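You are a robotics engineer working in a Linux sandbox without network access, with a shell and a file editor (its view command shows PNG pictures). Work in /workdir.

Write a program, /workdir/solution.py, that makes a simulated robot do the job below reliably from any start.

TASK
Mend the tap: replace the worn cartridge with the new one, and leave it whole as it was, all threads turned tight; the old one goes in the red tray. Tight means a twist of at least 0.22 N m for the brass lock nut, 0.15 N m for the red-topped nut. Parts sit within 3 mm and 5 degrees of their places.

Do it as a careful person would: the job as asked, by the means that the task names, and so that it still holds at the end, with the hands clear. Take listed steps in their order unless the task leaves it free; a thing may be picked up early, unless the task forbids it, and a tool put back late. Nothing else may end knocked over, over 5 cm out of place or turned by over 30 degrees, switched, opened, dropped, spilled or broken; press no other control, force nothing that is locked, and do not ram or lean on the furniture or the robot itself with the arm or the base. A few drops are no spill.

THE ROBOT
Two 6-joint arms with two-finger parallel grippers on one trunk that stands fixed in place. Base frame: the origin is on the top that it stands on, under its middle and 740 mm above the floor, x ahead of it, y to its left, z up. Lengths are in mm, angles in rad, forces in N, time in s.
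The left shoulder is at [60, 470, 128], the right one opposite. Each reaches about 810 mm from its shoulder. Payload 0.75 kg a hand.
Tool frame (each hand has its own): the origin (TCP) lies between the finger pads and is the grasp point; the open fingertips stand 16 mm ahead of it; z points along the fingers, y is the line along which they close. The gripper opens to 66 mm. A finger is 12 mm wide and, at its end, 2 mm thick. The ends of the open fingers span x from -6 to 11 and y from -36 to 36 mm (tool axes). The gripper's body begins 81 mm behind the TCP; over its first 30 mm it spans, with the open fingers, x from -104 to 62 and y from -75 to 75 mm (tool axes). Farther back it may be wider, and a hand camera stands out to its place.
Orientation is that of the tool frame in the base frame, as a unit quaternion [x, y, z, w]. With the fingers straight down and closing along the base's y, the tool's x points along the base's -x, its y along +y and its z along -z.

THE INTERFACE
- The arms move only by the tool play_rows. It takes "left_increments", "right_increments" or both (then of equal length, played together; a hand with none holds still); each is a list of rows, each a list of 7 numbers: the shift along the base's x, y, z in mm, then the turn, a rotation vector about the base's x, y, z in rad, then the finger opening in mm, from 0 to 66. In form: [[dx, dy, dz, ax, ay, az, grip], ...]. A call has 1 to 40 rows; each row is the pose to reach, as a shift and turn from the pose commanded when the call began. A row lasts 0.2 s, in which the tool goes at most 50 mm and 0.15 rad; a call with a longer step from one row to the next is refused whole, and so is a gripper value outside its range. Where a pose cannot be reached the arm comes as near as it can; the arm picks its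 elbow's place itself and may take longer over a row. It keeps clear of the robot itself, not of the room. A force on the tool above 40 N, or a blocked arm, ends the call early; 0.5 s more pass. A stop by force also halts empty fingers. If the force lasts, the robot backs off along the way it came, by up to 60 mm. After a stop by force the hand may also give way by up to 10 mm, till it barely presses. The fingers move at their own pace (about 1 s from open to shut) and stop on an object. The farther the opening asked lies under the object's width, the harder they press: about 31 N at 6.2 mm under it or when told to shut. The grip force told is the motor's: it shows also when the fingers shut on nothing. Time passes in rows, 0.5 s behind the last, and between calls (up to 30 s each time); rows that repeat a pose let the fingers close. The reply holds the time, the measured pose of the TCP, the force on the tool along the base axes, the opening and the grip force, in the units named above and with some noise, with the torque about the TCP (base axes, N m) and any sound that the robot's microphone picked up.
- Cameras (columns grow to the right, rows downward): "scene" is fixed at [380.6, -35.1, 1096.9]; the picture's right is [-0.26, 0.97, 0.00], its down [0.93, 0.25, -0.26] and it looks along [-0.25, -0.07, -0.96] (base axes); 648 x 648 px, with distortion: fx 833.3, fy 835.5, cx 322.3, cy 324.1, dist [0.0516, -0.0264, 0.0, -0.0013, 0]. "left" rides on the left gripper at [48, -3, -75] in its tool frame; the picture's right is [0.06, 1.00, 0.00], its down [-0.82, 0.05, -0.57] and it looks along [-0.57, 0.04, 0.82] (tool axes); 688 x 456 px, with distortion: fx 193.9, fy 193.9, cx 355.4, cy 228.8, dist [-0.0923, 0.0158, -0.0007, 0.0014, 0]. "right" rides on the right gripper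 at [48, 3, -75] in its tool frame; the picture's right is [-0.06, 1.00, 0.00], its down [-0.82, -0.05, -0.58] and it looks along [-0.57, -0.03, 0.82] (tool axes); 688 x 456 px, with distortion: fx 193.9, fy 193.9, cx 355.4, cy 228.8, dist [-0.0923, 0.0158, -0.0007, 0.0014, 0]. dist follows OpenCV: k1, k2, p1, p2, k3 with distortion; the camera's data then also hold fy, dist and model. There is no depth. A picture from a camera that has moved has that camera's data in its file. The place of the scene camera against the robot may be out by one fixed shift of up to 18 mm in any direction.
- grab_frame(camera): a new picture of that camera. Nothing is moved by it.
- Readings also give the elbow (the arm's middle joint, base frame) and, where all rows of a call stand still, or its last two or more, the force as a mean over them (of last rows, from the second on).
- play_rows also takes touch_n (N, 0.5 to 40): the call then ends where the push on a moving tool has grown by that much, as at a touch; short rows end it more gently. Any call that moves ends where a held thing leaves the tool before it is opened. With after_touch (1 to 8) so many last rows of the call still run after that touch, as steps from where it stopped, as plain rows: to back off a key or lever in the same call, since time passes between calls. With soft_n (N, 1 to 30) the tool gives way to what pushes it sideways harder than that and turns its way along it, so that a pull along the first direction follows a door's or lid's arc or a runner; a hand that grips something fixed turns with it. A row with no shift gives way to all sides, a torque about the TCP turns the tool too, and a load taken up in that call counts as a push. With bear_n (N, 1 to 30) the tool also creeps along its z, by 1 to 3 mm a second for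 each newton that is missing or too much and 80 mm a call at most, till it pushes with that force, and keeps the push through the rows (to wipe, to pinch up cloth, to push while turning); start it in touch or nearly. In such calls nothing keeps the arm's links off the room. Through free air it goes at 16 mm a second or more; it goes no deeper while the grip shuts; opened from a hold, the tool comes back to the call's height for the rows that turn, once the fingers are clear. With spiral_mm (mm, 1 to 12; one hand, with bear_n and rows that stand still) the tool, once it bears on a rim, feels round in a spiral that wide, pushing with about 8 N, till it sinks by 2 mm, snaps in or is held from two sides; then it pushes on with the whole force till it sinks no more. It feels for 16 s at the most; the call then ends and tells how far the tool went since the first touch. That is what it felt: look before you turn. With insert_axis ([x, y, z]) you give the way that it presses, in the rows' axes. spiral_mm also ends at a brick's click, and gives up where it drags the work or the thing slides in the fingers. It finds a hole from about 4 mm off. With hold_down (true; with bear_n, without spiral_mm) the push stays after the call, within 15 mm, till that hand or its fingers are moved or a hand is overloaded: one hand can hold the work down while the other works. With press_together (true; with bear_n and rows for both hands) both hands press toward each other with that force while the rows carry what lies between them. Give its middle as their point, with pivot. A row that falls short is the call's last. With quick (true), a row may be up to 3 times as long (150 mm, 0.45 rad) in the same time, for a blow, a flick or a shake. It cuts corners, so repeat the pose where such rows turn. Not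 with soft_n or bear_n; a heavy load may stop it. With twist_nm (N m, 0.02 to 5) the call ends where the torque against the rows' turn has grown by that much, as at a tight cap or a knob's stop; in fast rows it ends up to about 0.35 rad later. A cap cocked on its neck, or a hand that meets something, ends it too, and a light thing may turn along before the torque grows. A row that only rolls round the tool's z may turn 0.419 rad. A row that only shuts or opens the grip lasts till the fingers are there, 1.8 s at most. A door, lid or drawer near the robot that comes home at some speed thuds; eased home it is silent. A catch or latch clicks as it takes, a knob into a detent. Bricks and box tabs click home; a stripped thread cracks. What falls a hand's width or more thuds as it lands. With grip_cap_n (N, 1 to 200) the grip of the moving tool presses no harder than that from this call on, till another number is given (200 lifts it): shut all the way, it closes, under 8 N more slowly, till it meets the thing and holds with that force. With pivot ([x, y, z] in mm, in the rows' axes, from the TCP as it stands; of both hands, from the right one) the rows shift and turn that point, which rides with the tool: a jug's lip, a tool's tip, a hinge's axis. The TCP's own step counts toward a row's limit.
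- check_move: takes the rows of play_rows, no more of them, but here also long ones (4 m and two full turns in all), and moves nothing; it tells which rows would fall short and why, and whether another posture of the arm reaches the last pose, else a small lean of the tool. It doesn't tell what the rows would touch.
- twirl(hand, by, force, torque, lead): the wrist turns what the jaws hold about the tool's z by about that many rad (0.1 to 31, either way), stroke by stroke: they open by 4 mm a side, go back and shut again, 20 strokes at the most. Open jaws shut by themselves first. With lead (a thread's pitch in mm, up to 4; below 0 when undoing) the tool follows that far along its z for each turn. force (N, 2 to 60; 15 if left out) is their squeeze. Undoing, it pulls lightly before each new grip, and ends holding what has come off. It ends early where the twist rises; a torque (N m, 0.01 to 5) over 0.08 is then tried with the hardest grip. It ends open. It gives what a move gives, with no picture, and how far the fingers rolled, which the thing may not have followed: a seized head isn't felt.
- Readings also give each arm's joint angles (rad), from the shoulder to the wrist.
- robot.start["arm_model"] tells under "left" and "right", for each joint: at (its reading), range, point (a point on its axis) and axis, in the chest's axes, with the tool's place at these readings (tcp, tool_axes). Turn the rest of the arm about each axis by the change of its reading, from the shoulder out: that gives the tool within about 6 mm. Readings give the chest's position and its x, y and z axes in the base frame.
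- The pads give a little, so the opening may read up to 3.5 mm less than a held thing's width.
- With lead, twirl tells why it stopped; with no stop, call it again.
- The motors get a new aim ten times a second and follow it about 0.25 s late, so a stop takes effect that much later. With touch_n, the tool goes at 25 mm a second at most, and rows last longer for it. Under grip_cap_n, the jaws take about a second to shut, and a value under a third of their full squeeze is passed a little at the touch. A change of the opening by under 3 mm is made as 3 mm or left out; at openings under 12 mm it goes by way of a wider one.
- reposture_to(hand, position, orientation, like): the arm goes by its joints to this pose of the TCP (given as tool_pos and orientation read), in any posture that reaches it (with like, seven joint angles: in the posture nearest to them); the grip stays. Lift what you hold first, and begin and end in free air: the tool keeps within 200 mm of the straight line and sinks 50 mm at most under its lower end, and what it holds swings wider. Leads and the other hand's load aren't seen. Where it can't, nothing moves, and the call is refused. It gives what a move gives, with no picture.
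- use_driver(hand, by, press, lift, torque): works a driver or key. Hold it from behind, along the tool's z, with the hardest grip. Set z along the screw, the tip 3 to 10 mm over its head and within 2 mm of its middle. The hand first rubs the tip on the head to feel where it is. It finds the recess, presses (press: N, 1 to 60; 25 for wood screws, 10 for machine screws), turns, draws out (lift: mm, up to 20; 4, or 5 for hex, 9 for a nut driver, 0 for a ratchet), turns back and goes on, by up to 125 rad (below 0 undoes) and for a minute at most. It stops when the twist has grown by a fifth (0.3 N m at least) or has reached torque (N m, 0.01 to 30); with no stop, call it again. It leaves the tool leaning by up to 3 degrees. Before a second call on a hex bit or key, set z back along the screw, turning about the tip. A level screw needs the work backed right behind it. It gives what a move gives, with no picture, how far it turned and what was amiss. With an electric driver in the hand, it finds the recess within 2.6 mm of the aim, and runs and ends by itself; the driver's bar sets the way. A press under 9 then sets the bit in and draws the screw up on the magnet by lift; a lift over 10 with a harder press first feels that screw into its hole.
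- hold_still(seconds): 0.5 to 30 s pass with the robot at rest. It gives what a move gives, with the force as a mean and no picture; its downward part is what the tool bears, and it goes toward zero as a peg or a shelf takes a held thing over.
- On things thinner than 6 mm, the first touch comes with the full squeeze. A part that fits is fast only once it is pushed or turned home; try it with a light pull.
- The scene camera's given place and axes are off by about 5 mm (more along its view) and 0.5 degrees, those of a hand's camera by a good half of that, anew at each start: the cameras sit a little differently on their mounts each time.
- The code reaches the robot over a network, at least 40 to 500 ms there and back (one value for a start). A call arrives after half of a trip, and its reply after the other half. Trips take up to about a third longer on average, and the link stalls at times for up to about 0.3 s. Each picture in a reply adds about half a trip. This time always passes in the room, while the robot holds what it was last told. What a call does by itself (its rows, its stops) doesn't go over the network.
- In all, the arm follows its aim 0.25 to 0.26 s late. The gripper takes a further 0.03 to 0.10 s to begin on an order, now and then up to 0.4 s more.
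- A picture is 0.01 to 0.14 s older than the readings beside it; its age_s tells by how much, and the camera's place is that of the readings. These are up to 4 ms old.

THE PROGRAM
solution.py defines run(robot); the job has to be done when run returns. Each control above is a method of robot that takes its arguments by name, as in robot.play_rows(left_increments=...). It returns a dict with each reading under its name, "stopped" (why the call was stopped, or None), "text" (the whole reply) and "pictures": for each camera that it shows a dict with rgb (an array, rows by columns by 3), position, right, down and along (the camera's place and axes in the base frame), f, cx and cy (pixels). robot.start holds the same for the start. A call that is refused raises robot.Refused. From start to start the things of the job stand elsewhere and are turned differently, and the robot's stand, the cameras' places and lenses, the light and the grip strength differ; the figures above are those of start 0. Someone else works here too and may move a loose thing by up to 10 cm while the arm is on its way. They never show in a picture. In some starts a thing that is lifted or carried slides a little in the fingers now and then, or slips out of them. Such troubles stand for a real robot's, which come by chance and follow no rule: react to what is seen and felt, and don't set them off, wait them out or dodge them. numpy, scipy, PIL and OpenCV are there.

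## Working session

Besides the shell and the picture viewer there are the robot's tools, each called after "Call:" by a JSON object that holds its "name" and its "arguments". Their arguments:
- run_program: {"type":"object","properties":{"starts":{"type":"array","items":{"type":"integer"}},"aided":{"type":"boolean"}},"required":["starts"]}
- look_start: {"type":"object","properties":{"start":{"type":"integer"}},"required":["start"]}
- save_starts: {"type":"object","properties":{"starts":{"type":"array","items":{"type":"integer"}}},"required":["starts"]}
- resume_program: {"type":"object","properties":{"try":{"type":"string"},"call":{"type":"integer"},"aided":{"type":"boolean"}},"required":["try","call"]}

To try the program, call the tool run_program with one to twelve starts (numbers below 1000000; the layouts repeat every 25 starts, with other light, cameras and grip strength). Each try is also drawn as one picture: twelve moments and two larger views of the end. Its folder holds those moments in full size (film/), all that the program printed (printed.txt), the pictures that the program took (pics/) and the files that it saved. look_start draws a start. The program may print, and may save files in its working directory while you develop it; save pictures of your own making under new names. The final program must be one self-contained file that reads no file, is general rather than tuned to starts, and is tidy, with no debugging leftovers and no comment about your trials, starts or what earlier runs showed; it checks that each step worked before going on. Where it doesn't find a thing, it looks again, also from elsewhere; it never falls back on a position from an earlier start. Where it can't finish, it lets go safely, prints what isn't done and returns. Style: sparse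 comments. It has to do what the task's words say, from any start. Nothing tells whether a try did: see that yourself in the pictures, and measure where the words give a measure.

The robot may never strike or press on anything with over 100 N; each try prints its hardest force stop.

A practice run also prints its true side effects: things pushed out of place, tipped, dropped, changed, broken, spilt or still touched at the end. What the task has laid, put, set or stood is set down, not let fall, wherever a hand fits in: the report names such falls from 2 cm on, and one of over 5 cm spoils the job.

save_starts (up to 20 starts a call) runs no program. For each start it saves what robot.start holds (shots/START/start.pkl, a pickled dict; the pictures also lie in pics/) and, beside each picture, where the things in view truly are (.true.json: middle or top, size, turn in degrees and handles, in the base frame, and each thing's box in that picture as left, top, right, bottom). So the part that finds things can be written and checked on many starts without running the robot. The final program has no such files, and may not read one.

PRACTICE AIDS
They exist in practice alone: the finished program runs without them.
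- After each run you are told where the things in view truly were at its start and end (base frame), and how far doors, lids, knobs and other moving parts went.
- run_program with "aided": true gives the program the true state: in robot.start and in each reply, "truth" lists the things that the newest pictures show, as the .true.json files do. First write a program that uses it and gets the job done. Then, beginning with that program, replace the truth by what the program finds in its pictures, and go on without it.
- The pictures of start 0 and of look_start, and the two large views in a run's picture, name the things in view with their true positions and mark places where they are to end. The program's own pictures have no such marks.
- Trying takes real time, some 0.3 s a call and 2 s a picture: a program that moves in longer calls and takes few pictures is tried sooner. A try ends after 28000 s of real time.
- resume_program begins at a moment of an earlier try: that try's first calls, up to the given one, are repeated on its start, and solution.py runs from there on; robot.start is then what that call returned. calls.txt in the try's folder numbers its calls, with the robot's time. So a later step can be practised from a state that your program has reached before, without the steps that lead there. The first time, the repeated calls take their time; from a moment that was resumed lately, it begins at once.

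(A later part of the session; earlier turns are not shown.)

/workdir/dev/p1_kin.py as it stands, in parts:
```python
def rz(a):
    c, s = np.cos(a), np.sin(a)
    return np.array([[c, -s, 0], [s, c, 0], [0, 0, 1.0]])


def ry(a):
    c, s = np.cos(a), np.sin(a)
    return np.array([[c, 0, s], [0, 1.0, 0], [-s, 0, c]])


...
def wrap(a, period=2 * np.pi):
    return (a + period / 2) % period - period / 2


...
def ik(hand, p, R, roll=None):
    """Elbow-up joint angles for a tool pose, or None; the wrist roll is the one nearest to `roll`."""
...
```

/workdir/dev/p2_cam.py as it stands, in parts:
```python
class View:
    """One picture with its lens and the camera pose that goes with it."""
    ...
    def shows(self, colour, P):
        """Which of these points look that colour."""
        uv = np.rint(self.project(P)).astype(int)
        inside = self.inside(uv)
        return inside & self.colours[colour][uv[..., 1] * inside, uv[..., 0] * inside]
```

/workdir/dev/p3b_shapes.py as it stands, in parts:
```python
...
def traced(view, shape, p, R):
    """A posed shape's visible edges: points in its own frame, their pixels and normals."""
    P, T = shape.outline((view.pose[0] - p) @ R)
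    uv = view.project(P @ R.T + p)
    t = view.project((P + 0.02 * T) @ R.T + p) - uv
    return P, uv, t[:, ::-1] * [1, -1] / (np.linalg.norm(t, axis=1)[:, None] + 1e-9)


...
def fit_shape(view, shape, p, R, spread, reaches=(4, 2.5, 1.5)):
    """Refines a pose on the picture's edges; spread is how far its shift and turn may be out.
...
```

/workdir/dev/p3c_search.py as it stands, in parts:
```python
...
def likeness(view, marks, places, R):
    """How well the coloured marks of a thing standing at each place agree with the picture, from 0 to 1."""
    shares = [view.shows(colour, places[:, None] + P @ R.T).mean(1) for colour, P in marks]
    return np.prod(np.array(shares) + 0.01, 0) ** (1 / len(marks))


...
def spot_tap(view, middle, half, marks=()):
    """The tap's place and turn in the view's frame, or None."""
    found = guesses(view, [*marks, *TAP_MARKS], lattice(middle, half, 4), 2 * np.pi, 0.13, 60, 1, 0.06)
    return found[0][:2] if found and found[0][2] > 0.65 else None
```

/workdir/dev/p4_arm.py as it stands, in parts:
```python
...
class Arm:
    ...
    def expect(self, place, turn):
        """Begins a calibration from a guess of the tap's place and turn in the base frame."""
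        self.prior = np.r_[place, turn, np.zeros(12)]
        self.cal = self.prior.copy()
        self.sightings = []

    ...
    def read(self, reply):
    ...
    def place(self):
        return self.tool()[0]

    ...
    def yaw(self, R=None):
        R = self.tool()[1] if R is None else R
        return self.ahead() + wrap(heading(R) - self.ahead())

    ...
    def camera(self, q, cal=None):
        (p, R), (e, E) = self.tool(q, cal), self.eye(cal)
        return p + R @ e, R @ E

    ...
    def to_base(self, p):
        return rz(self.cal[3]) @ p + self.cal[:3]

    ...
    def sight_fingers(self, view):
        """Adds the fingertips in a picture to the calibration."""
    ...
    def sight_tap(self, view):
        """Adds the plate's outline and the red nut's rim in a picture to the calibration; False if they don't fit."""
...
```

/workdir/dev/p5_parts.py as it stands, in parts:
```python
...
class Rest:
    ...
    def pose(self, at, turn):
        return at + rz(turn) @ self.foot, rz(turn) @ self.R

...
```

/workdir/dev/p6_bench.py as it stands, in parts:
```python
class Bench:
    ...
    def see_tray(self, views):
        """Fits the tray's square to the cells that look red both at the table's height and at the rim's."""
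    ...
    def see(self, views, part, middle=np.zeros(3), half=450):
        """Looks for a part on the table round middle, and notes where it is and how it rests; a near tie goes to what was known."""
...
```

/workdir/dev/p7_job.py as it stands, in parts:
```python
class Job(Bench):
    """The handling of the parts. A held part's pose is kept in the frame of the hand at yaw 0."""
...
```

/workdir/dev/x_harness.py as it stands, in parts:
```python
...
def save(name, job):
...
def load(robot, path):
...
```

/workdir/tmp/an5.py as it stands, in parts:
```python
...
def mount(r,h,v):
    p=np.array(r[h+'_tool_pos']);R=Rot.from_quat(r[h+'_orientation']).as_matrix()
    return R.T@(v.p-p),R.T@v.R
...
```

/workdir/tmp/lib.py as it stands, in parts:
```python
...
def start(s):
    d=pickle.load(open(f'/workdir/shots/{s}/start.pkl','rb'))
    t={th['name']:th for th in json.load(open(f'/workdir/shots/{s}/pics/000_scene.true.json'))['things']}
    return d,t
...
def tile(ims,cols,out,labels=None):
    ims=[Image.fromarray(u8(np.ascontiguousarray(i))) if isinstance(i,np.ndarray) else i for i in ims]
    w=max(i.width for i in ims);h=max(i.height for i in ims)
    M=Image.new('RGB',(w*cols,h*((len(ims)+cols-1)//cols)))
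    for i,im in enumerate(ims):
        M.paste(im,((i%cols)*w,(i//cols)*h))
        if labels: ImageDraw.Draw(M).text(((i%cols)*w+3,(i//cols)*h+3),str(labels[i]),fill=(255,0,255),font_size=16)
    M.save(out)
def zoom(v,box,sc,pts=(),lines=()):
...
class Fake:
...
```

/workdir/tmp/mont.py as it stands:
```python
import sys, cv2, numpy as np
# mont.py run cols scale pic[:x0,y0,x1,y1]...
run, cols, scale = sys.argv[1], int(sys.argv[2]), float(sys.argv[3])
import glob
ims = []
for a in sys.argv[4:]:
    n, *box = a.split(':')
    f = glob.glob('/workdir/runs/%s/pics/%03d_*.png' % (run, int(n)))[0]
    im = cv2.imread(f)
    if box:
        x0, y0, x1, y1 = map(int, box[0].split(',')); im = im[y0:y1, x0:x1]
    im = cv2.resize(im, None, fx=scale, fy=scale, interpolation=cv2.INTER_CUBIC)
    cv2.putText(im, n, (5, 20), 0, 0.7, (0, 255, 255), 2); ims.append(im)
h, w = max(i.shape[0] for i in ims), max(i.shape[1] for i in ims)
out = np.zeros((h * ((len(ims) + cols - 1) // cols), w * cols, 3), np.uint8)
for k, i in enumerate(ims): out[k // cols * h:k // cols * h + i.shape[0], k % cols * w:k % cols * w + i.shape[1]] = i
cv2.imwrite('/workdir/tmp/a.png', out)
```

```bash
cd /workdir; cat tmp/lib.py; cat dev/p2_cam.py dev/p3_edges.py dev/p3b_shapes.py dev/p3c_search.py; cat runs/060_start314/pics/519_right.json; paste <(grep grab runs/060_start314/calls.txt) <(ls runs/060_start314/pics | grep png | grep -v ^000) | sed -n 30,45p
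```

```text
import pickle,sys,json,glob,os
from PIL import Image, ImageDraw
for _f in sorted(glob.glob('/workdir/dev/p[0-9]*.py')): exec(open(_f).read())
np.set_printoptions(precision=2,suppress=True,linewidth=200)
def start(s):
    d=pickle.load(open(f'/workdir/shots/{s}/start.pkl','rb'))
    t={th['name']:th for th in json.load(open(f'/workdir/shots/{s}/pics/000_scene.true.json'))['things']}
    return d,t
def u8(a): return np.clip(a,0,255).astype(np.uint8)
def ortho(v,c,z,half,res=0.25,pose=None):
    g=np.arange(-half,half,res)
    X,Y=np.meshgrid(g,g,indexing='ij')
    P=np.stack([X+c[0],Y+c[1],0*X+z],-1)
    uv=v.project(P,pose).astype(np.float32)
    return u8(cv2.remap(v.rgb,uv[...,0],uv[...,1],cv2.INTER_CUBIC))
def tile(ims,cols,out,labels=None):
    ims=[Image.fromarray(u8(np.ascontiguousarray(i))) if isinstance(i,np.ndarray) else i for i in ims]
    w=max(i.width for i in ims);h=max(i.height for i in ims)
    M=Image.new('RGB',(w*cols,h*((len(ims)+cols-1)//cols)))
    for i,im in enumerate(ims):
        M.paste(im,((i%cols)*w,(i//cols)*h))
        if labels: ImageDraw.Draw(M).text(((i%cols)*w+3,(i//cols)*h+3),str(labels[i]),fill=(255,0,255),font_size=16)
    M.save(out)
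def zoom(v,box,sc,pts=(),lines=()):
    x0,y0,x1,y1=[int(b) for b in box]
    im=Image.fromarray(u8(v.rgb if hasattr(v,'rgb') else v)).crop((x0,y0,x1,y1)).resize((int((x1-x0)*sc),int((y1-y0)*sc)),Image.BICUBIC)
    d=ImageDraw.Draw(im)
    for uv,col in pts:
        for u,w in np.reshape(uv,(-1,2)):
            x,y=(u-x0+.5)*sc,(w-y0+.5)*sc
            d.ellipse((x-1.2,y-1.2,x+1.2,y+1.2),fill=col)
    for uv,col in lines:
        d.line([((u-x0+.5)*sc,(w-y0+.5)*sc) for u,w in uv],fill=col)
    return im
def side(v,c,z0,z1,half,res=0.2,pose=None,grid=10):
    p=(pose or v.pose)[0]
    n=np.array([c[0]-p[0],c[1]-p[1],0.]);n/=np.linalg.norm(n);t=np.array([n[1],-n[0],0])
    Z,A=np.meshgrid(np.arange(z1,z0,-res),np.arange(-half,half,res),indexing='ij')
    P=np.array([c[0],c[1],0.])+A[...,None]*t+Z[...,None]*UP
    uv=v.project(P,pose).astype(np.float32)
    im=Image.fromarray(u8(cv2.remap(v.rgb,uv[...,0],uv[...,1],cv2.INTER_CUBIC))); dr=ImageDraw.Draw(im)
    for z in range(int(np.ceil(z0/grid))*grid,z1+1,grid):
        dr.text((0,(z1-z)/res-5),str(z),fill=(255,0,0))
        for a in range(-half//grid*grid,half+1,grid):
            x,y=(a+half)/res,(z1-z)/res
            dr.rectangle((x-1,y-1,x,y),fill=(255,0,0) if a else (0,255,0))
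    return im
class Fake:
    Refused=Exception
    def __init__(s,start): s.start=start
def replay_view(arm,pic,reply):
    arm.read(reply); arm.robot.grab_frame=lambda camera:{'pictures':{camera:pic}}
    return arm.look()
exec(open('/workdir/dev/x_harness.py').read())
def views(run): return [mkview(d) for d in pickle.load(open(f'/workdir/runs/{run}/views.pkl','rb'))]
def getjob(run,k=0):
    d=pickle.load(open('/workdir/shots/0/start.pkl','rb'))
    return load(Fake(d),f'/workdir/runs/{run}/s{k}.pkl')
def views(run,sel=None):
    out=[]
    D=pickle.load(open(f'/workdir/runs/{run}/views.pkl','rb'))
    F=[f for f in sorted(glob.glob(f'/workdir/runs/{run}/pics/*.png'),key=lambda f:int(os.path.basename(f).split('_')[0])) if 'scene' not in f and not os.path.basename(f).startswith('000')]
    F=F[len(F)-len(D):] if len(F)>=len(D) else F
    for d,f in zip(D,F):
        if sel and not sel(d): continue
        d['rgb']=np.array(Image.open(f).convert('RGB')); d['file']=f
        v=View.__new__(View); v.__dict__.update(d); v.develop(v.rgb.astype(np.float32)); out.append(v)
    return out
def mk(d):
    v=View.__new__(View); v.__dict__.update(d); v.develop(np.array(Image.open(d['file']).convert('RGB')).astype(np.float32)); return v


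class View:
    """One picture with its lens and the camera pose that goes with it."""

    def __init__(self, pic):
        self.develop(np.asarray(pic['rgb']).astype(np.float32))
        u, _, vt = np.linalg.svd(np.array([pic['right'], pic['down'], pic['along']], float).T)
        self.pose = np.array(pic['position'], float), u @ vt
        self.f = np.array([pic['f'], pic.get('fy', pic['f'])], float)
        self.c = np.array([pic['cx'], pic['cy']], float)
        self.dist = np.array(pic.get('dist', np.zeros(5)), float)

    def develop(self, rgb):
        """Takes out the camera's brightness and colour cast, with the blue table top as the reference."""
        some = rgb[::4, ::4].reshape(-1, 3)
        some = some[(abs(blueness(some) - 0.17) < 0.11) & (some[:, 1] > 80)]
        self.rgb = rgb * (TABLE / np.median(some, 0)).astype(np.float32) if len(some) > 200 else rgb
        self.tint = cv2.GaussianBlur(self.rgb @ np.float32([[0.2, 0.9, 0], [0.2, -0.9, 1], [0.2, 0, -1]]), (0, 0), 0.5)
        slope = (cv2.Sobel(self.tint, -1, 1, 0) + 1j * cv2.Sobel(self.tint, -1, 0, 1)) / 8
        self.grain = ndi.gaussian_filter((slope ** 2).sum(2) / ((abs(slope) ** 2).sum(2) + 25), 0.8)
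        r, g, b = np.moveaxis(cv2.GaussianBlur(self.rgb, (0, 0), 0.7) + 1, -1, 0)
        red = (r > 1.75 * g) & (r > 1.6 * b) & (r > 50)
        table = (abs(np.log(r / g) + 0.16) < 0.09) & (abs(np.log(b / g) - 0.15) < 0.08) & (g > 55)
        white = (abs(np.log(r / b)) < 0.17) & (g > 140)
        self.colours = {
            'red': red,
            'brass': (b < 0.8 * g) & (r > 0.95 * g) & (r > 40) & ~red,
            'blue': (r < 0.55 * b) & (g < 0.72 * b) & (b > 55),
            'white': white,
            'table': table,
            'thing': ~table & (g > 75),
            'other': ~table,
            'pale': table | white,
            'ground': table | white | red}

    def project(self, P, pose=None):
        p, R = pose or self.pose
        X = (np.asarray(P, float) - p) @ R
        n = np.clip(X[..., :2] / np.maximum(X[..., 2:], 1e-3), -3, 3)
        x, y = n[..., 0], n[..., 1]
        k1, k2, p1, p2, k3 = self.dist
        r2 = np.minimum(x * x + y * y, 1.5 * ((self.c / self.f) ** 2).sum())
        g = 1 + r2 * (k1 + r2 * (k2 + r2 * k3))
        bent = [x * g + 2 * p1 * x * y + p2 * (r2 + 2 * x * x), y * g + p1 * (r2 + 2 * y * y) + 2 * p2 * x * y]
        return np.stack(bent, -1) * self.f + self.c

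    def inside(self, uv, margin=0):
        rows, cols = self.rgb.shape[:2]
        return (uv[..., 0] >= margin) & (uv[..., 0] < cols - margin) & (uv[..., 1] >= margin) & (uv[..., 1] < rows - margin)

    def sample(self, uv, img=None):
        img = self.rgb if img is None else img
        if img.ndim == 3:
            return np.stack([self.sample(uv, img[..., k]) for k in range(3)], -1)
        return ndi.map_coordinates(img, [uv[..., 1], uv[..., 0]], order=1, mode='nearest')

    def shows(self, colour, P):
        """Which of these points look that colour."""
        uv = np.rint(self.project(P)).astype(int)
        inside = self.inside(uv)
        return inside & self.colours[colour][uv[..., 1] * inside, uv[..., 0] * inside]


def ring(radius, z, n=32):
    a = np.arange(n) * 2 * np.pi / n
    out = np.c_[np.cos(a), np.sin(a), 0 * a]
    return out * radius + z * UP, out


def plate_outline():
    ends = [([s * PLATE[0], y, PLATE[2]], [s, 0, 0]) for s in (-1, 1) for y in np.arange(-58, 59, 4.0) if abs(y) > 13]
    sides = [([x, s * PLATE[1], PLATE[2]], [0, s, 0]) for s in (-1, 1) for x in np.arange(-44, 45, 3.0) if abs(x) > 16]
    return tuple(np.array(part, float) for part in zip(*(ends + sides)))


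def finger_outline(opening):
    """Points and directions of the fingertips' silhouette in the tool frame, and the finger of each."""
    tip, heel = np.array([9.34, opening / 2 - 0.03, 16.56]), np.array([-2.51, opening / 2 + 1.02, 19.49])
    back, face = np.array([0.169, 0.546, -1]), np.array([-0.168, 0, -1])
    one = [(tip + back * t, -back) for t in np.arange(4, 17, 2.0)]
    one += [(tip + (heel - tip) * t, heel - tip) for t in (0.3, 0.45, 0.6, 0.75)]
    one += [(heel + face * t, face) for t in np.arange(4, 25, 2.5)]
    P, T = (np.array(part) for part in zip(*one))
    return np.vstack([P, P * [1, -1, 1]]), np.vstack([T, T * [1, -1, 1]]), np.repeat([1, -1], len(P))


def normals(view, pose, P, out):
    """Pixels of points on a level outline, and the outline's outward normals in the picture."""
    uv = view.project(P, pose)
    t = view.project(P + 0.2 * np.cross(UP, out), pose) - uv
    n = np.c_[t[:, 1], -t[:, 0]]
    n /= np.linalg.norm(n, axis=1)[:, None] + 1e-9
    return uv, n * np.sign((n * (view.project(P + 0.2 * out, pose) - uv)).sum(1))[:, None]


def blueness(c):
    return (c[..., 2] - c[..., 0]) / (c[..., 2] + c[..., 0] + 1)


def plate_step(c, inner, outer):
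    ok = (blueness(outer) > blueness(inner) + 0.07) & (abs(blueness(inner)) < 0.14) & (inner[..., 0] > outer[..., 0] + 20)
    return c[..., 0], ok & (outer[..., 2] > 0.35 * inner[..., 2])


def red_step(c, inner, outer):
    return c[..., 0] - c[..., 1], (inner[..., 0] > 1.8 * inner[..., 1]) & (outer[..., 0] < 1.6 * outer[..., 1] + 20)


def finger_step(c, inner, outer):
    return -c.mean(-1), (outer.min(-1) > inner.max(-1) + 20) & (np.ptp(inner, axis=-1) < 25)


def find_edges(view, uv, n, reach, step, least=6.0):
    """Strongest fall of step's signal along each normal: which were found, and their pixels."""
    s = np.arange(-reach - 3, reach + 3.01, 0.25)
    c = view.sample(uv[:, None] + n[:, None] * s[:, None])
    signal, ok = step(c, np.roll(c, 10, 1), np.roll(c, -10, 1))
    g = -4 * ndi.gaussian_filter1d(signal, 3, axis=1, order=1)
    peak = ok & (g >= np.roll(g, 1, 1)) & (g > np.roll(g, -1, 1)) & (abs(s) <= reach) & (g > least)
    k, r = np.clip(np.argmax(np.where(peak, g, -1), 1), 1, len(s) - 2), np.arange(len(uv))
    shift = s[k] + 0.125 * (g[r, k - 1] - g[r, k + 1]) / np.minimum(g[r, k - 1] - 2 * g[r, k] + g[r, k + 1], -1e-6)
    return peak[r, k] & view.inside(uv, 6), uv + n * np.clip(shift, -reach - 1, reach + 1)[:, None]


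def best_shift(view, uv, n, reach, signal):
    """The whole-pixel shift that puts an outline on the clearest fall of signal."""
    g = np.arange(-reach, reach + 1)
    shifts = np.stack(np.meshgrid(g, g), -1).reshape(-1, 1, 2)
    fall = view.sample(uv + shifts - 2 * n, signal) - view.sample(uv + shifts + 2 * n, signal)
    return shifts[np.clip(fall, -40, 40).sum(1).argmax(), 0]


def lathe(profile, creases=(), n=48):
    """Edge elements of a turned solid: point, direction, the normals either side, and whether it always shows."""
    profile = np.array(profile, float)
    a = np.arange(n) * 2 * np.pi / n

    def spin(r, z, lag=0.0):
        return np.c_[r * np.cos(a + lag), r * np.sin(a + lag), z + 0 * a]

    runs = np.diff(profile, axis=0)
    faces = runs[:, ::-1] * [1, -1] / np.linalg.norm(runs, axis=1)[:, None]
    rows = []
    for k, (run, face) in enumerate(zip(runs, faces)):
        if k:
            thin = max(1, round(14 / profile[k, 0]))
            rows.append(np.c_[spin(*profile[k]), spin(1, 0, np.pi / 2), spin(*faces[k - 1]), spin(*face), [k in creases] * n][::thin])
        count = int(np.linalg.norm(run) / 2.2) if face[0] > 0.1 else 0
        for t in (np.arange(count) + 0.5) / max(count, 1):
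            rows.append(np.c_[spin(*(profile[k] + t * run)), spin(*run), spin(*face, -np.pi / n), spin(*face, np.pi / n), 0 * a])
    return np.vstack(rows)


class Shape:
    """A turned part in its own frame: origin in the middle of its foot, z along its axis."""

    def __init__(self, profile, creases=(), knob=None):
        self.profile = np.array(profile, float)
        self.height = self.profile[:, 1].max()
        self.elements = lathe(profile, creases)
        self.solid = ndi.binary_erosion(cv2.fillPoly(np.zeros((400, 160), np.uint8), [np.rint(4 * self.profile + 4).astype(np.int32)], 1))
        for k in range(4 if knob else 0):
            turn = rz(k * np.pi / 2) @ ry(np.pi / 2)
            e = lathe(knob[1], n=24)
            e[:, :12] = (e[:, :12].reshape(-1, 4, 3) @ turn.T).reshape(-1, 12)
            e[:, 2] += knob[0]
            self.elements = np.vstack([self.elements, e])

    def shows(self, P, eye):
        """Which points the part itself does not hide."""
        ray = (eye - P) / np.linalg.norm(eye - P, axis=1)[:, None]
        X = P[:, None] + ray[:, None] * np.arange(1.0, 60, 1.5)[:, None]
        cell = np.rint(4 * np.array([X[..., 2], np.hypot(X[..., 0], X[..., 1]) + 0.15]) + 4).astype(int)
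        return ~self.solid[cell[0].clip(0, 399), cell[1].clip(0, 159)].any(1)

    def outline(self, eye):
        """Points and directions of the edges seen from eye."""
        e = self.elements
        a, b = (((eye - e[:, :3]) * e[:, k:k + 3]).sum(1) > 0 for k in (6, 9))
        e = e[(a != b) | (a & (e[:, 12] > 0))]
        e = e[self.shows(e[:, :3], eye)]
        return e[:, :3], e[:, 3:6]


def colour_edges(view, uv, n, reach):
    """The clearest change of colour along each normal: which were found, and their pixels."""
    s = np.arange(-reach - 1, reach + 1.01, 0.25)
    c = view.sample(uv[:, None] + n[:, None] * s[:, None], view.tint)
    g = np.linalg.norm(np.gradient(c, 0.25, axis=1), axis=2)
    g = ndi.gaussian_filter1d(g, 2, axis=1, mode='nearest')
    peak = (g >= np.roll(g, 1, 1)) & (g > np.roll(g, -1, 1)) & (abs(s) <= reach) & (g > 3.5)
    k = np.clip(np.where(peak, g / (1 + (s / reach) ** 2), -1).argmax(1), 1, len(s) - 2)
    r = np.arange(len(uv))
    shift = s[k] + 0.125 * (g[r, k - 1] - g[r, k + 1]) / np.minimum(g[r, k - 1] - 2 * g[r, k] + g[r, k + 1], -1e-6)
    return peak[r, k] & view.inside(uv, 4), uv + n * np.clip(shift, -reach, reach)[:, None]


def traced(view, shape, p, R):
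    """A posed shape's visible edges: points in its own frame, their pixels and normals."""
    P, T = shape.outline((view.pose[0] - p) @ R)
    uv = view.project(P @ R.T + p)
    t = view.project((P + 0.02 * T) @ R.T + p) - uv
    return P, uv, t[:, ::-1] * [1, -1] / (np.linalg.norm(t, axis=1)[:, None] + 1e-9)


def align(view, shape, p, R, shifts):
    """How well the best of these shifts lays a posed shape's outline on the picture's edges, and that shift."""
    _, uv, n = traced(view, shape, p, R)
    middle = p + R[:, 2] * shape.height / 2
    uv = np.rint(uv[::2] + (view.project(middle + shifts) - view.project(middle))[:, None]).astype(int)
    inside = view.inside(uv)
    agree = (view.grain[uv[..., 1] * inside, uv[..., 0] * inside] * (n[::2] @ [1, -1j]) ** 2).real
    scores = (agree * inside).mean(1)
    return scores.max(), shifts[scores.argmax()]


def fit_shape(view, shape, p, R, spread, reaches=(4, 2.5, 1.5)):
    """Refines a pose on the picture's edges; spread is how far its shift and turn may be out.

    Returns the pose and the share of the outline that lies on an edge; knobs count more, as they tell the turn.
    """
    x, spread = np.zeros(6), np.asarray(spread, float)

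    def posed(x):
        return p + x[:3], rotm(x[3:]) @ R

    def gaps(x):
        q, Q = posed(x)
        return ((view.project(P @ Q.T + q) - uv) * n).sum(1)

    for reach in reaches:
        P, uv, n = traced(view, shape, *posed(x))
        found, uv = colour_edges(view, uv, n, reach)
        J = np.array([(gaps(x + d) - gaps(x)) * 100 for d in np.diag(spread) / 100]).T
        for _ in range(6):
            e = gaps(x)
            w = found / (1 + (e / (0.25 * reach)) ** 2)
            x -= spread * np.linalg.solve((J.T * w) @ J + np.eye(6), (J.T * w) @ e + x / spread)
    on_knob = np.hypot(P[:, 0], P[:, 1]) > shape.profile[:, 0].max() + 1
    return *posed(x), float(np.average(found & (abs(gaps(x)) < 0.8), weights=1 + 4 * on_knob))


def lattice(middle, half, step):
    """A square of level points round middle."""
    g = np.arange(-half, half + 1e-6, step)
    return np.stack(np.meshgrid(g, g, [0.0], indexing='ij'), -1)[:, :, 0] + middle


def corners(x, y, z):
    return np.array([[a * x, b * y, z] for a in (1, -1) for b in (1, -1)], float)


def likeness(view, marks, places, R):
    """How well the coloured marks of a thing standing at each place agree with the picture, from 0 to 1."""
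    shares = [view.shows(colour, places[:, None] + P @ R.T).mean(1) for colour, P in marks]
    return np.prod(np.array(shares) + 0.01, 0) ** (1 / len(marks))


def turns_in(period, step=0.2):
    count = int(round(period / step)) if period else 1
    return (np.arange(count) - count // 2) * (period or 0) / count


def guesses(view, marks, places, period=None, step=0.2, apart=25.0, most=3, bias=0.0):
    """The likeliest places and turns for a thing with these marks, best first, each with its likeness."""
    places, turns = places.reshape(-1, 3), turns_in(period, step)
    colour, P = marks[0]
    places = places[view.shows(colour, places[:, None] + P[::3]).mean(1) > 0.3]
    scores = np.array([likeness(view, marks, places, rz(turn)) * (1 - bias * abs(turn)) for turn in turns])
    found = []
    while len(found) < most and scores.size and scores.max() > 0.3:
        k, best = np.unravel_index(scores.argmax(), scores.shape)
        near = np.linalg.norm(places - places[best], axis=1) < apart
        weight = np.maximum(scores - 0.93 * scores.max(), 0) * near
        weight /= weight.sum()
        turn = turns[k] + weight.sum(1) @ np.clip(wrap(turns - turns[k], period or 1), -0.3, 0.3)
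        found.append((weight.sum(0) @ places, turn, scores.max()))
        scores[:, near] = 0
    return found


TAP_MARKS = [
    ('brass', ring(19, 103, 12)[0]),
    ('white', np.vstack([corners(44, 59, 13.5), corners(44, 35, 13.5), corners(22, 59, 13.5)])),
    ('table', np.vstack([corners(59, 58, 4), corners(59, 35, 4), corners(44, 74, 4), corners(25, 74, 4)])),
    ('thing', np.vstack([corners(44, 59, 13.5), [[0, -76, 2], [0, 76, 2]]])),
    ('thing', np.array([[65, 0, 50], [80, 0, 52], [95, 0, 52], [108, 0, 47], [115, 0, 35.0]]))]
RED_MARK = ('red', ring(5, 166, 6)[0])


def spot_tap(view, middle, half, marks=()):
    """The tap's place and turn in the view's frame, or None."""
    found = guesses(view, [*marks, *TAP_MARKS], lattice(middle, half, 4), 2 * np.pi, 0.13, 60, 1, 0.06)
    return found[0][:2] if found and found[0][2] > 0.65 else None
{"position": [87.0, -155.8, 194.6], "right": [0.0408, 0.9991, 0.0012], "down": [0.7942, -0.0332, 0.6067], "along": [0.6062, -0.0238, -0.795], "f": 193.9, "cx": 355.4, "cy": 228.8, "fy": 193.9, "dist": [-0.0923, 0.0158, -0.0007, 0.0014, 0], "model": "radial", "age_s": 0.11}317 543.8 s grab_frame	361_right.png
421 694.5 s grab_frame	470_right.png
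426 703.6 s grab_frame	475_right.png
434 718.3 s grab_frame	484_right.png
464 757.0 s grab_frame	515_right.png
468 763.3 s grab_frame	519_right.png
479 782.5 s grab_frame	530_right.png
482 788.6 s grab_frame	534_right.png
487 806.4 s grab_frame	539_right.png
494 825.5 s grab_frame	546_right.png
501 840.8 s grab_frame	554_right.png
504 847.1 s grab_frame	557_right.png
509 865.1 s grab_frame	562_right.png
516 884.0 s grab_frame	570_right.png
523 904.0 s grab_frame	577_right.png
526 910.4 s grab_frame	580_right.png
```

```bash
cd /workdir; python3 tmp/mont.py 060_start314 4 3 519:290,100,420,220 534:255,60,385,180 539:295,110,425,230 546:295,100,425,220 557:305,30,435,150 562:290,110,420,230 570:285,100,415,220 515:170,110,300,230
```

```text
(no output)
```

View /workdir/tmp/a.png

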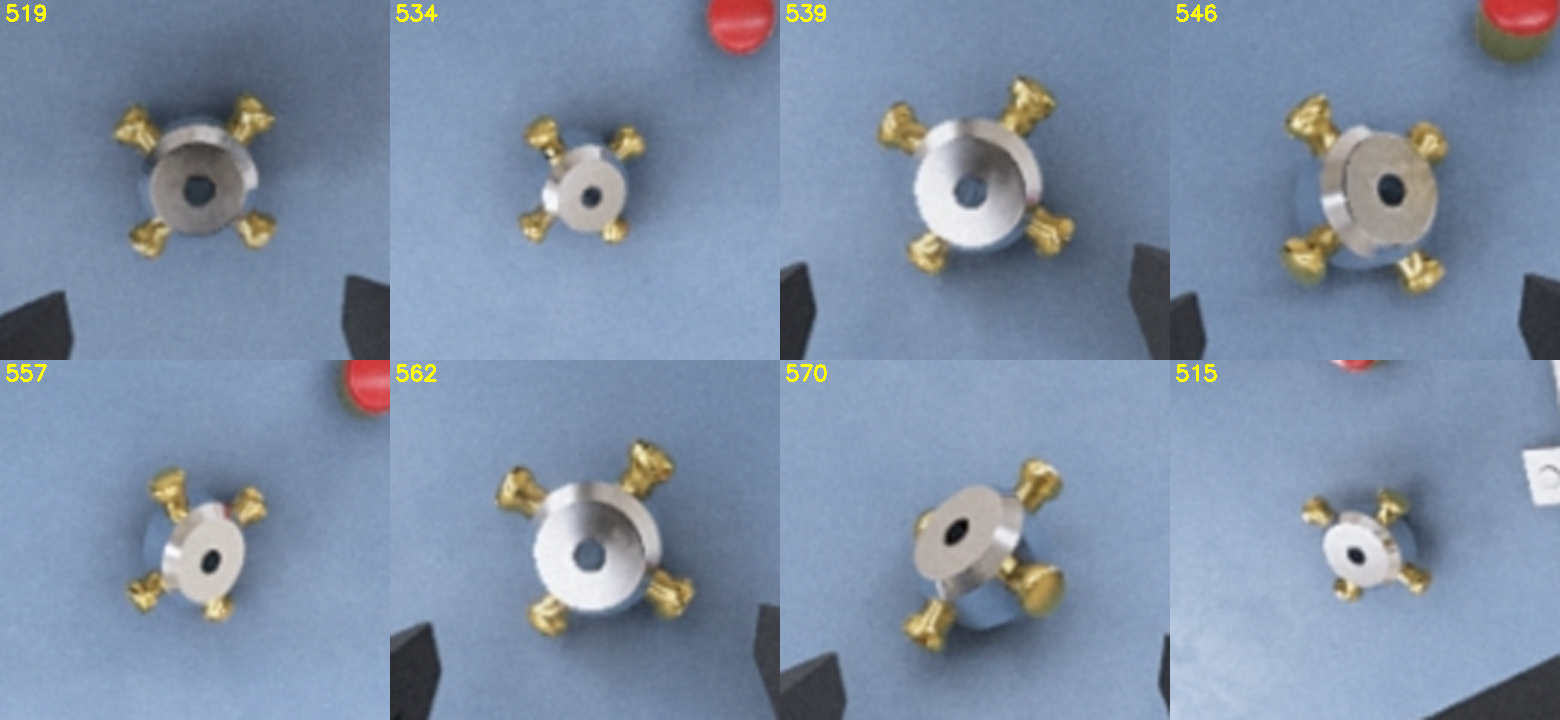

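```bash
cd /workdir; cat dev/p1_kin.py | sed -n 1,75p; cat > tmp/recal.py <<'E'
exec(open('/workdir/tmp/lib.py').read())
log = lambda *a: None
def pic(run, n):
    f = glob.glob('/workdir/runs/%s/pics/%03d_*.png' % (run, n))[0]
    d = json.load(open(f[:-3] + 'json')); d['rgb'] = np.array(Image.open(f).convert('RGB'))
    return d, f.split('_')[-1][:-4]
def look(job, run, n, opening=66.0):
    d, hand = pic(run, n)
    arm = [a for a in job.arms if a.hand == hand][0]
    v = View(d); R = v.pose[1] @ arm.mount[1].T
    v.q = ik(hand, v.pose[0] - R @ arm.mount[0], R); v.opening = opening
    v.pose = arm.camera(v.q); arm.view = v; arm.q = v.q; v.arm = arm; v.call = n
    return v
def recal(run, place, groups):
    job = Job(Fake(pickle.load(open('/workdir/shots/0/start.pkl', 'rb'))))
    allv = []
    for a in job.arms: a.expect(np.array(place, float), 0.0)
    for group in groups:
        vs = []
        for n in group:
            v = look(job, run, n); arm = v.arm
            if not vs:
                found = spot_tap(v, np.zeros(3), 140)
                arm.expect(arm.to_base(found[0]) * [1, 1, 0], wrap(arm.cal[3] + found[1]))
            arm.sight_fingers(v); print(n, arm.sight_tap(v), end='; '); vs.append(v)
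        for v in vs: v.pose = arm.camera(v.q)
        print(arm.hand, arm.cal[:3], np.degrees(arm.cal[3:10]).round(1)); allv += vs
    for v in allv: job.bare |= v.shows('table', job.cells)
    job.see_tray(allv); job.see(allv, job.new)
    return job
E
cat > tmp/t1.py <<'E'
exec(open('/workdir/tmp/recal.py').read())
run = '060_start314'
job = recal(run, (115, 0, 0), [(8, 12, 15, 19, 23, 27), (34, 37, 41, 45, 49, 53)])
job.robot.n = 0; save('/workdir/tmp/j314', job)
log = print
h = job.handle; h.on_tap = False
for n in 159, 515, 519, 530, 534, 539, 546, 554, 557, 562, 570:
    v = look(job, run, n); print(n, 'hand', v.arm.place(), '%.2f' % v.arm.yaw())
    if n == 159: h.at = v.arm.place() * [1, 1, 0]
    job.see([v], h, h.at, 20) or job.see([v], h, h.at, 150)
E
python3 tmp/t1.py
```

```text
def rz(a):
    c, s = np.cos(a), np.sin(a)
    return np.array([[c, -s, 0], [s, c, 0], [0, 0, 1.0]])


def ry(a):
    c, s = np.cos(a), np.sin(a)
    return np.array([[c, 0, s], [0, 1.0, 0], [-s, 0, c]])


def rotm(w):
    return Rot.from_rotvec(w).as_matrix()


def rotv(R):
    return Rot.from_matrix(R).as_rotvec()


def down(yaw, tilt=0.0):
    return rz(yaw) @ ry(np.pi + tilt)


def heading(R):
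    return np.arctan2(-R[0, 1], R[1, 1])


def wrap(a, period=2 * np.pi):
    return (a + period / 2) % period - period / 2


def shoulder(hand):
    return np.array([60.0, -470.0 * SIDE[hand], 128.0])


def chain(hand, q):
    s = SIDE[hand]
    R1 = rz(s * q[0])
    R3 = R1 @ ry(q[1] + q[2])
    R4 = R3 @ rz(s * q[3])
    R5 = R4 @ ry(q[4])
    S = shoulder(hand)
    E = S + R1 @ ry(q[1]) @ [59.55, 0, 300.0]
    W = E + 300.0 * R3[:, 2]
    axes = np.array([s * UP, R1[:, 1], R1[:, 1], s * R3[:, 2], R4[:, 1], s * R5[:, 2]])
    return W + TOOL_LENGTH * R5[:, 2], R5 @ rz(s * q[5]), axes, np.array([S, S, E, W, W, W])


def fk(hand, q):
    return chain(hand, q)[:2]


def jacobian(hand, q):
    p, _, axes, points = chain(hand, q)
    return np.vstack([np.cross(axes, p - points).T, axes.T])


def ik(hand, p, R, roll=None):
    """Elbow-up joint angles for a tool pose, or None; the wrist roll is the one nearest to `roll`."""
    s = SIDE[hand]
    w = p - TOOL_LENGTH * R[:, 2] - shoulder(hand)
    upper, fore, d = np.hypot(59.55, 300.0), 300.0, np.linalg.norm(w)
    if not 60 < d < upper + fore:
        return None
    waist = np.arctan2(w[1], w[0])
    line = np.arctan2(np.hypot(w[0], w[1]), w[2])
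    q1 = line - np.arccos((upper ** 2 + d * d - fore ** 2) / (2 * upper * d)) - np.arctan2(59.55, 300.0)
    q12 = line + np.arccos((fore ** 2 + d * d - upper ** 2) / (2 * fore * d))
    roll = s * (waist - heading(R)) if roll is None else roll
    M = (rz(waist) @ ry(q12)).T @ R
    a, c = np.arctan2(M[1, 2], M[0, 2]), np.arctan2(M[2, 1], -M[2, 0])
    return np.array([s * waist, q1, q12 - q1, s * a, np.arccos(np.clip(M[2, 2], -1, 1)), roll + wrap(s * c - roll)])
8 True; 12 True; 15 False; 19 True; 23 True; 27 True; right [108.07   1.84   1.31] [ 0.6 -0.  -0.2 -0.5  2.3  1.1  1.8]
34 True; 37 True; 41 False; 45 True; 49 True; 53 True; left [108.91  -2.09  -2.57] [-0.4 -0.   0.1 -0.   1.3  0.9  0.4]
159 hand [  20.21 -161.72  123.43] -0.01
   see cross handle 0.69 [  19.5 -160.7   -0.1] tilt 0.00 turn 0.78
515 hand [  0.37   0.24 187.36] -0.01
   see cross handle 0.88 [  18.9 -161.7   -0. ] tilt 0.00 turn 0.77
519 hand [  20.53 -159.67  123.47] -0.04
   see cross handle 0.74 [  19.3 -160.7   -0.1] tilt 0.00 turn 0.79
530 hand [  0.93   0.57 210.72] -0.01
   see cross handle 0.42
   see cross handle 0.52 [  -7.6 -209.4   -0. ] tilt 0.82 turn 1.19
534 hand [  20.2  -162.77  200.42] -0.01
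   see cross handle 0.47 [  -7.  -205.9   -0. ] tilt 0.00 turn 0.48
539 hand [  11.58 -161.34   82.12] 1.19
   see cross handle 0.48 [ -11.  -207.9    0.1] tilt 3.14 turn 0.51
546 hand [  46.25 -221.93   73.17] -0.25
   see cross handle 0.42
   see cross handle 0.42
554 hand [  0.76  -0.83 212.37] -0.01
   see cross handle 0.47 [  -7.9 -210.    -0. ] tilt 0.82 turn 1.17
557 hand [  45.61 -222.92  198.01] -0.01
   see cross handle 0.42 [  -6.9 -202.8    0. ] tilt 0.00 turn 0.45
562 hand [  10.02 -161.88   82.68] 1.18
   see cross handle 0.42
   see cross handle 0.42
570 hand [ -67.21 -193.16   74.86] 2.87
   see cross handle 0.42
   see cross handle 0.42
```

```bash
cd /workdir; sed -n 466,480p runs/060_start314/calls.txt; cat > solution.py <<'E'
def run(robot):
    print(robot.start['text'])
    r = robot.grab_frame(camera='right')
    for t in r.get('truth') or []: print(t['name'], t.get('centre'), t.get('yaw'), t.get('tilt'))
E
cat > tmp/t2.py <<'E'
exec(open('/workdir/tmp/recal.py').read())
run = '060_start313'
job = recal(run, (115, 50, 0), [(7, 11, 14, 18, 22), (29, 32, 36, 40, 44, 48)])
job.robot.n = 0; save('/workdir/tmp/j313', job)
d = job.dome; ims = []
for n in 172, 175, 188:
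    v = look(job, run, n); print(n, v.arm.place())
    out = []
    for tilt in (1.0, 1.2, 1.4, 1.6):
        for turn in (1.5, 1.75, 2.0):
            R0 = rz(turn) @ ry(tilt); p0 = np.array([-4, 22, 145.]) - 20 * R0[:, 2]
            p, R, s = fit_shape(v, d.shape, p0, R0, [3, 3, 2, .15, .15, 1e-3], (6, 4, 2.5, 1.5))
            t = np.arctan2(R[1, 2], R[0, 2])
            out.append((s, likeness(v, d.marks, p[None], R)[0], (p @ rz(t)).round(1), np.arccos(R[2, 2]), t, p, R))
    out.sort(key=lambda o: -o[0])
    for o in out[:3]: print('  %.2f %.2f' % o[:2], o[2], '%.2f %.2f' % o[3:5])
    _, uv, _ = traced(v, d.shape, *out[0][5:]); c = uv.mean(0)
    ims.append(zoom(v, (c[0] - 70, c[1] - 70, c[0] + 70, c[1] + 70), 3.5, [(uv, 'magenta')]))
tile(ims, 3, '/workdir/tmp/a.png')
E
python3 tmp/t2.py
```

```text
466 761.2 s play_rows
467 763.2 s play_rows
468 763.3 s grab_frame
469 765.8 s play_rows
470 767.2 s play_rows
471 768.7 s play_rows
472 770.2 s play_rows
473 771.9 s play_rows
474 773.0 s play_rows
475 774.7 s play_rows
476 778.3 s play_rows
477 779.6 s play_rows
478 782.3 s play_rows
479 782.5 s grab_frame
480 787.1 s play_rows
7 True; 11 True; 14 False; 18 True; 22 True; right [135.83  43.46   3.25] [-1.5  0.   0.4 -1.  -4.8 -0.8 -1.9]
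29 True; 32 True; 36 False; 40 True; 44 True; 48 True; left [106.63  50.68  -1.9 ] [-0.1 -0.  -0.5  0.5  0.7  1.1 -2.6]
172 [ -0.16   1.32 192.74]
  0.75 0.95 [  3.    0.2 139.2] 1.27 1.72
  0.64 0.99 [  2.5   0.6 140.2] 1.30 1.73
  0.55 0.97 [  1.1   2.7 140.8] 1.31 1.62
175 [-58.88  60.03 199.84]
  0.72 0.80 [  2.2   1.6 140.6] 1.29 1.71
  0.67 0.80 [  2.1   0.8 139.7] 1.29 1.71
  0.49 0.90 [  3.2   5.3 143.8] 1.50 1.50
188 [  0.06   0.92 196.55]
  0.72 0.99 [  2.3   0.5 139.7] 1.30 1.71
  0.72 0.97 [  2.5   0.3 139.2] 1.29 1.71
  0.66 0.97 [  3.1   0.4 138.5] 1.23 1.71
```

View /workdir/tmp/a.png

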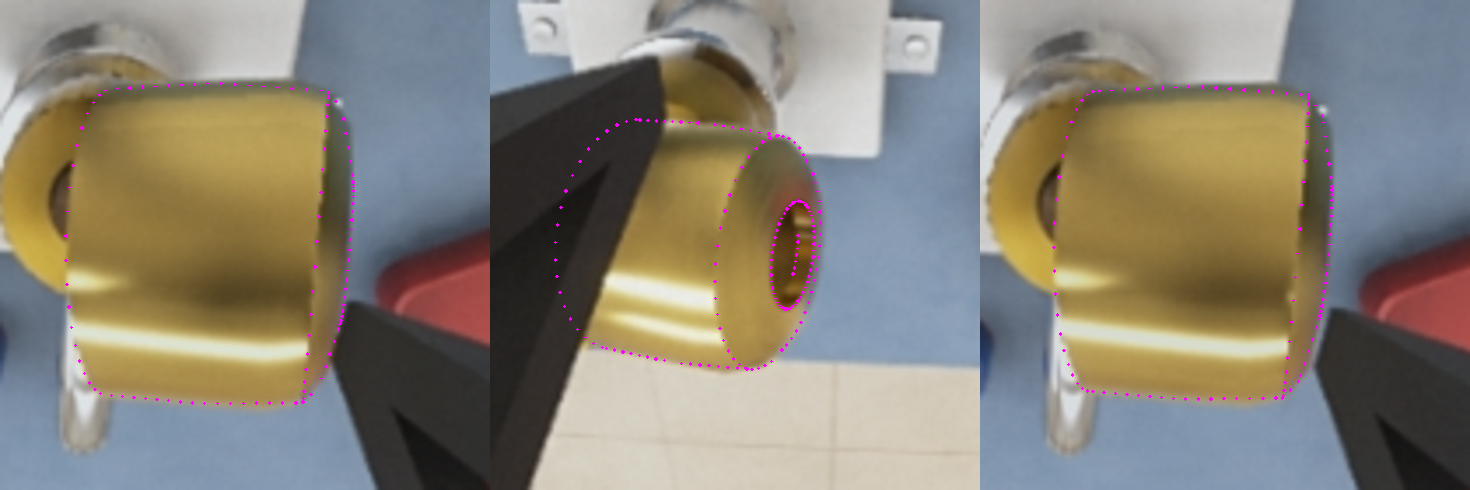

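Call:
{"name": "resume_program", "arguments": {"try": "060_start314", "call": 471, "aided": true}}

```text
start 314: the program ran to its end; ended at 769 s after 1 calls; force stops 0; side effects: tap head is still touched; picture: runs/062_start314/film.png
truly, at the start (base frame, mm): new cartridge middle [234.0, -137.0, 44.0], turned 72.0 degrees; cross handle middle [115.0, 0.0, 138.0], turned 90.0 degrees; gold dome cover middle [115.0, 0.0, 99.0], turned 90.0 degrees; red-topped nut top [-135.0, 0.0, 0.0], turned 90.0 degrees; scrap tray top [167.0, 210.0, 4.0], turned 110.0 degrees; red tray middle [167.0, 210.0, 15.0], turned 110.0 degrees
truly, at the end (base frame, mm): new cartridge middle [116.0, 0.0, 120.0], turned 72.0 degrees; cross handle middle [108.0, -206.0, 14.0], turned 135.0 degrees; brass lock nut middle [115.0, 0.0, 95.0], turned -146.0 degrees; gold dome cover middle [115.0, 0.0, 99.0], turned 89.0 degrees; red-topped nut top [-135.0, 0.0, 0.0], turned 90.0 degrees; worn cartridge middle [166.0, 213.0, 48.0], turned 61.0 degrees; scrap tray top [167.0, 210.0, 4.0], turned 110.0 degrees; red tray middle [167.0, 210.0, 15.0], turned 110.0 degrees; tap leaflet middle [-201.0, 78.0, 133.0], turned 81.0 degrees
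t: 768.7
left_tool_pos: [306.1, 445.3, 260.3]
left_orientation: [0.003, 1.0, 0.01, 0.013]
left_ft_force: [-0.2, 0.4, -0.7]
left_ft_torque: [0.0, 0.04, 0.01]
left_opening: 46.7
left_grip_force: 0.0
left_joint angles: [0.119, -0.379, 0.0, 1.847, -0.024, 1.651, 0.11]
left_elbow: [5.1, 476.8, 429.1]
right_tool_pos: [135.1, -161.1, 38.3]
right_orientation: [-0.034, 0.999, 0.002, 0.017]
right_ft_force: [-0.9, 1.5, 3.5]
right_ft_torque: [-0.12, 0.05, -0.14]
right_opening: 49.0
right_grip_force: 0.0
right_joint angles: [1.351, 0.068, 0.0, 2.169, -0.038, 0.895, 1.306]
right_elbow: [77.1, -392.1, 423.1]
right joints allow a turn about the tool's z of: [1.745, -4.363]
chest position: [-0.1, -0.0, 127.9]
chest axes: [[1.0, 0.0, 0.0], [0.0, 1.0, 0.0], [0.0, 0.0, 1.0]]
new cartridge [116.0, 0.0, 120.0] 72.0 0
cross handle [108.0, -206.0, 14.0] 135.0 0
gold dome cover [115.0, 0.0, 99.0] 89.0 0
red-topped nut None 90.0 None
scrap tray None 110.0 None
red tray [167.0, 210.0, 15.0] 110.0 0
tap leaflet [-201.0, 78.0, 133.0] 81.0 0
```

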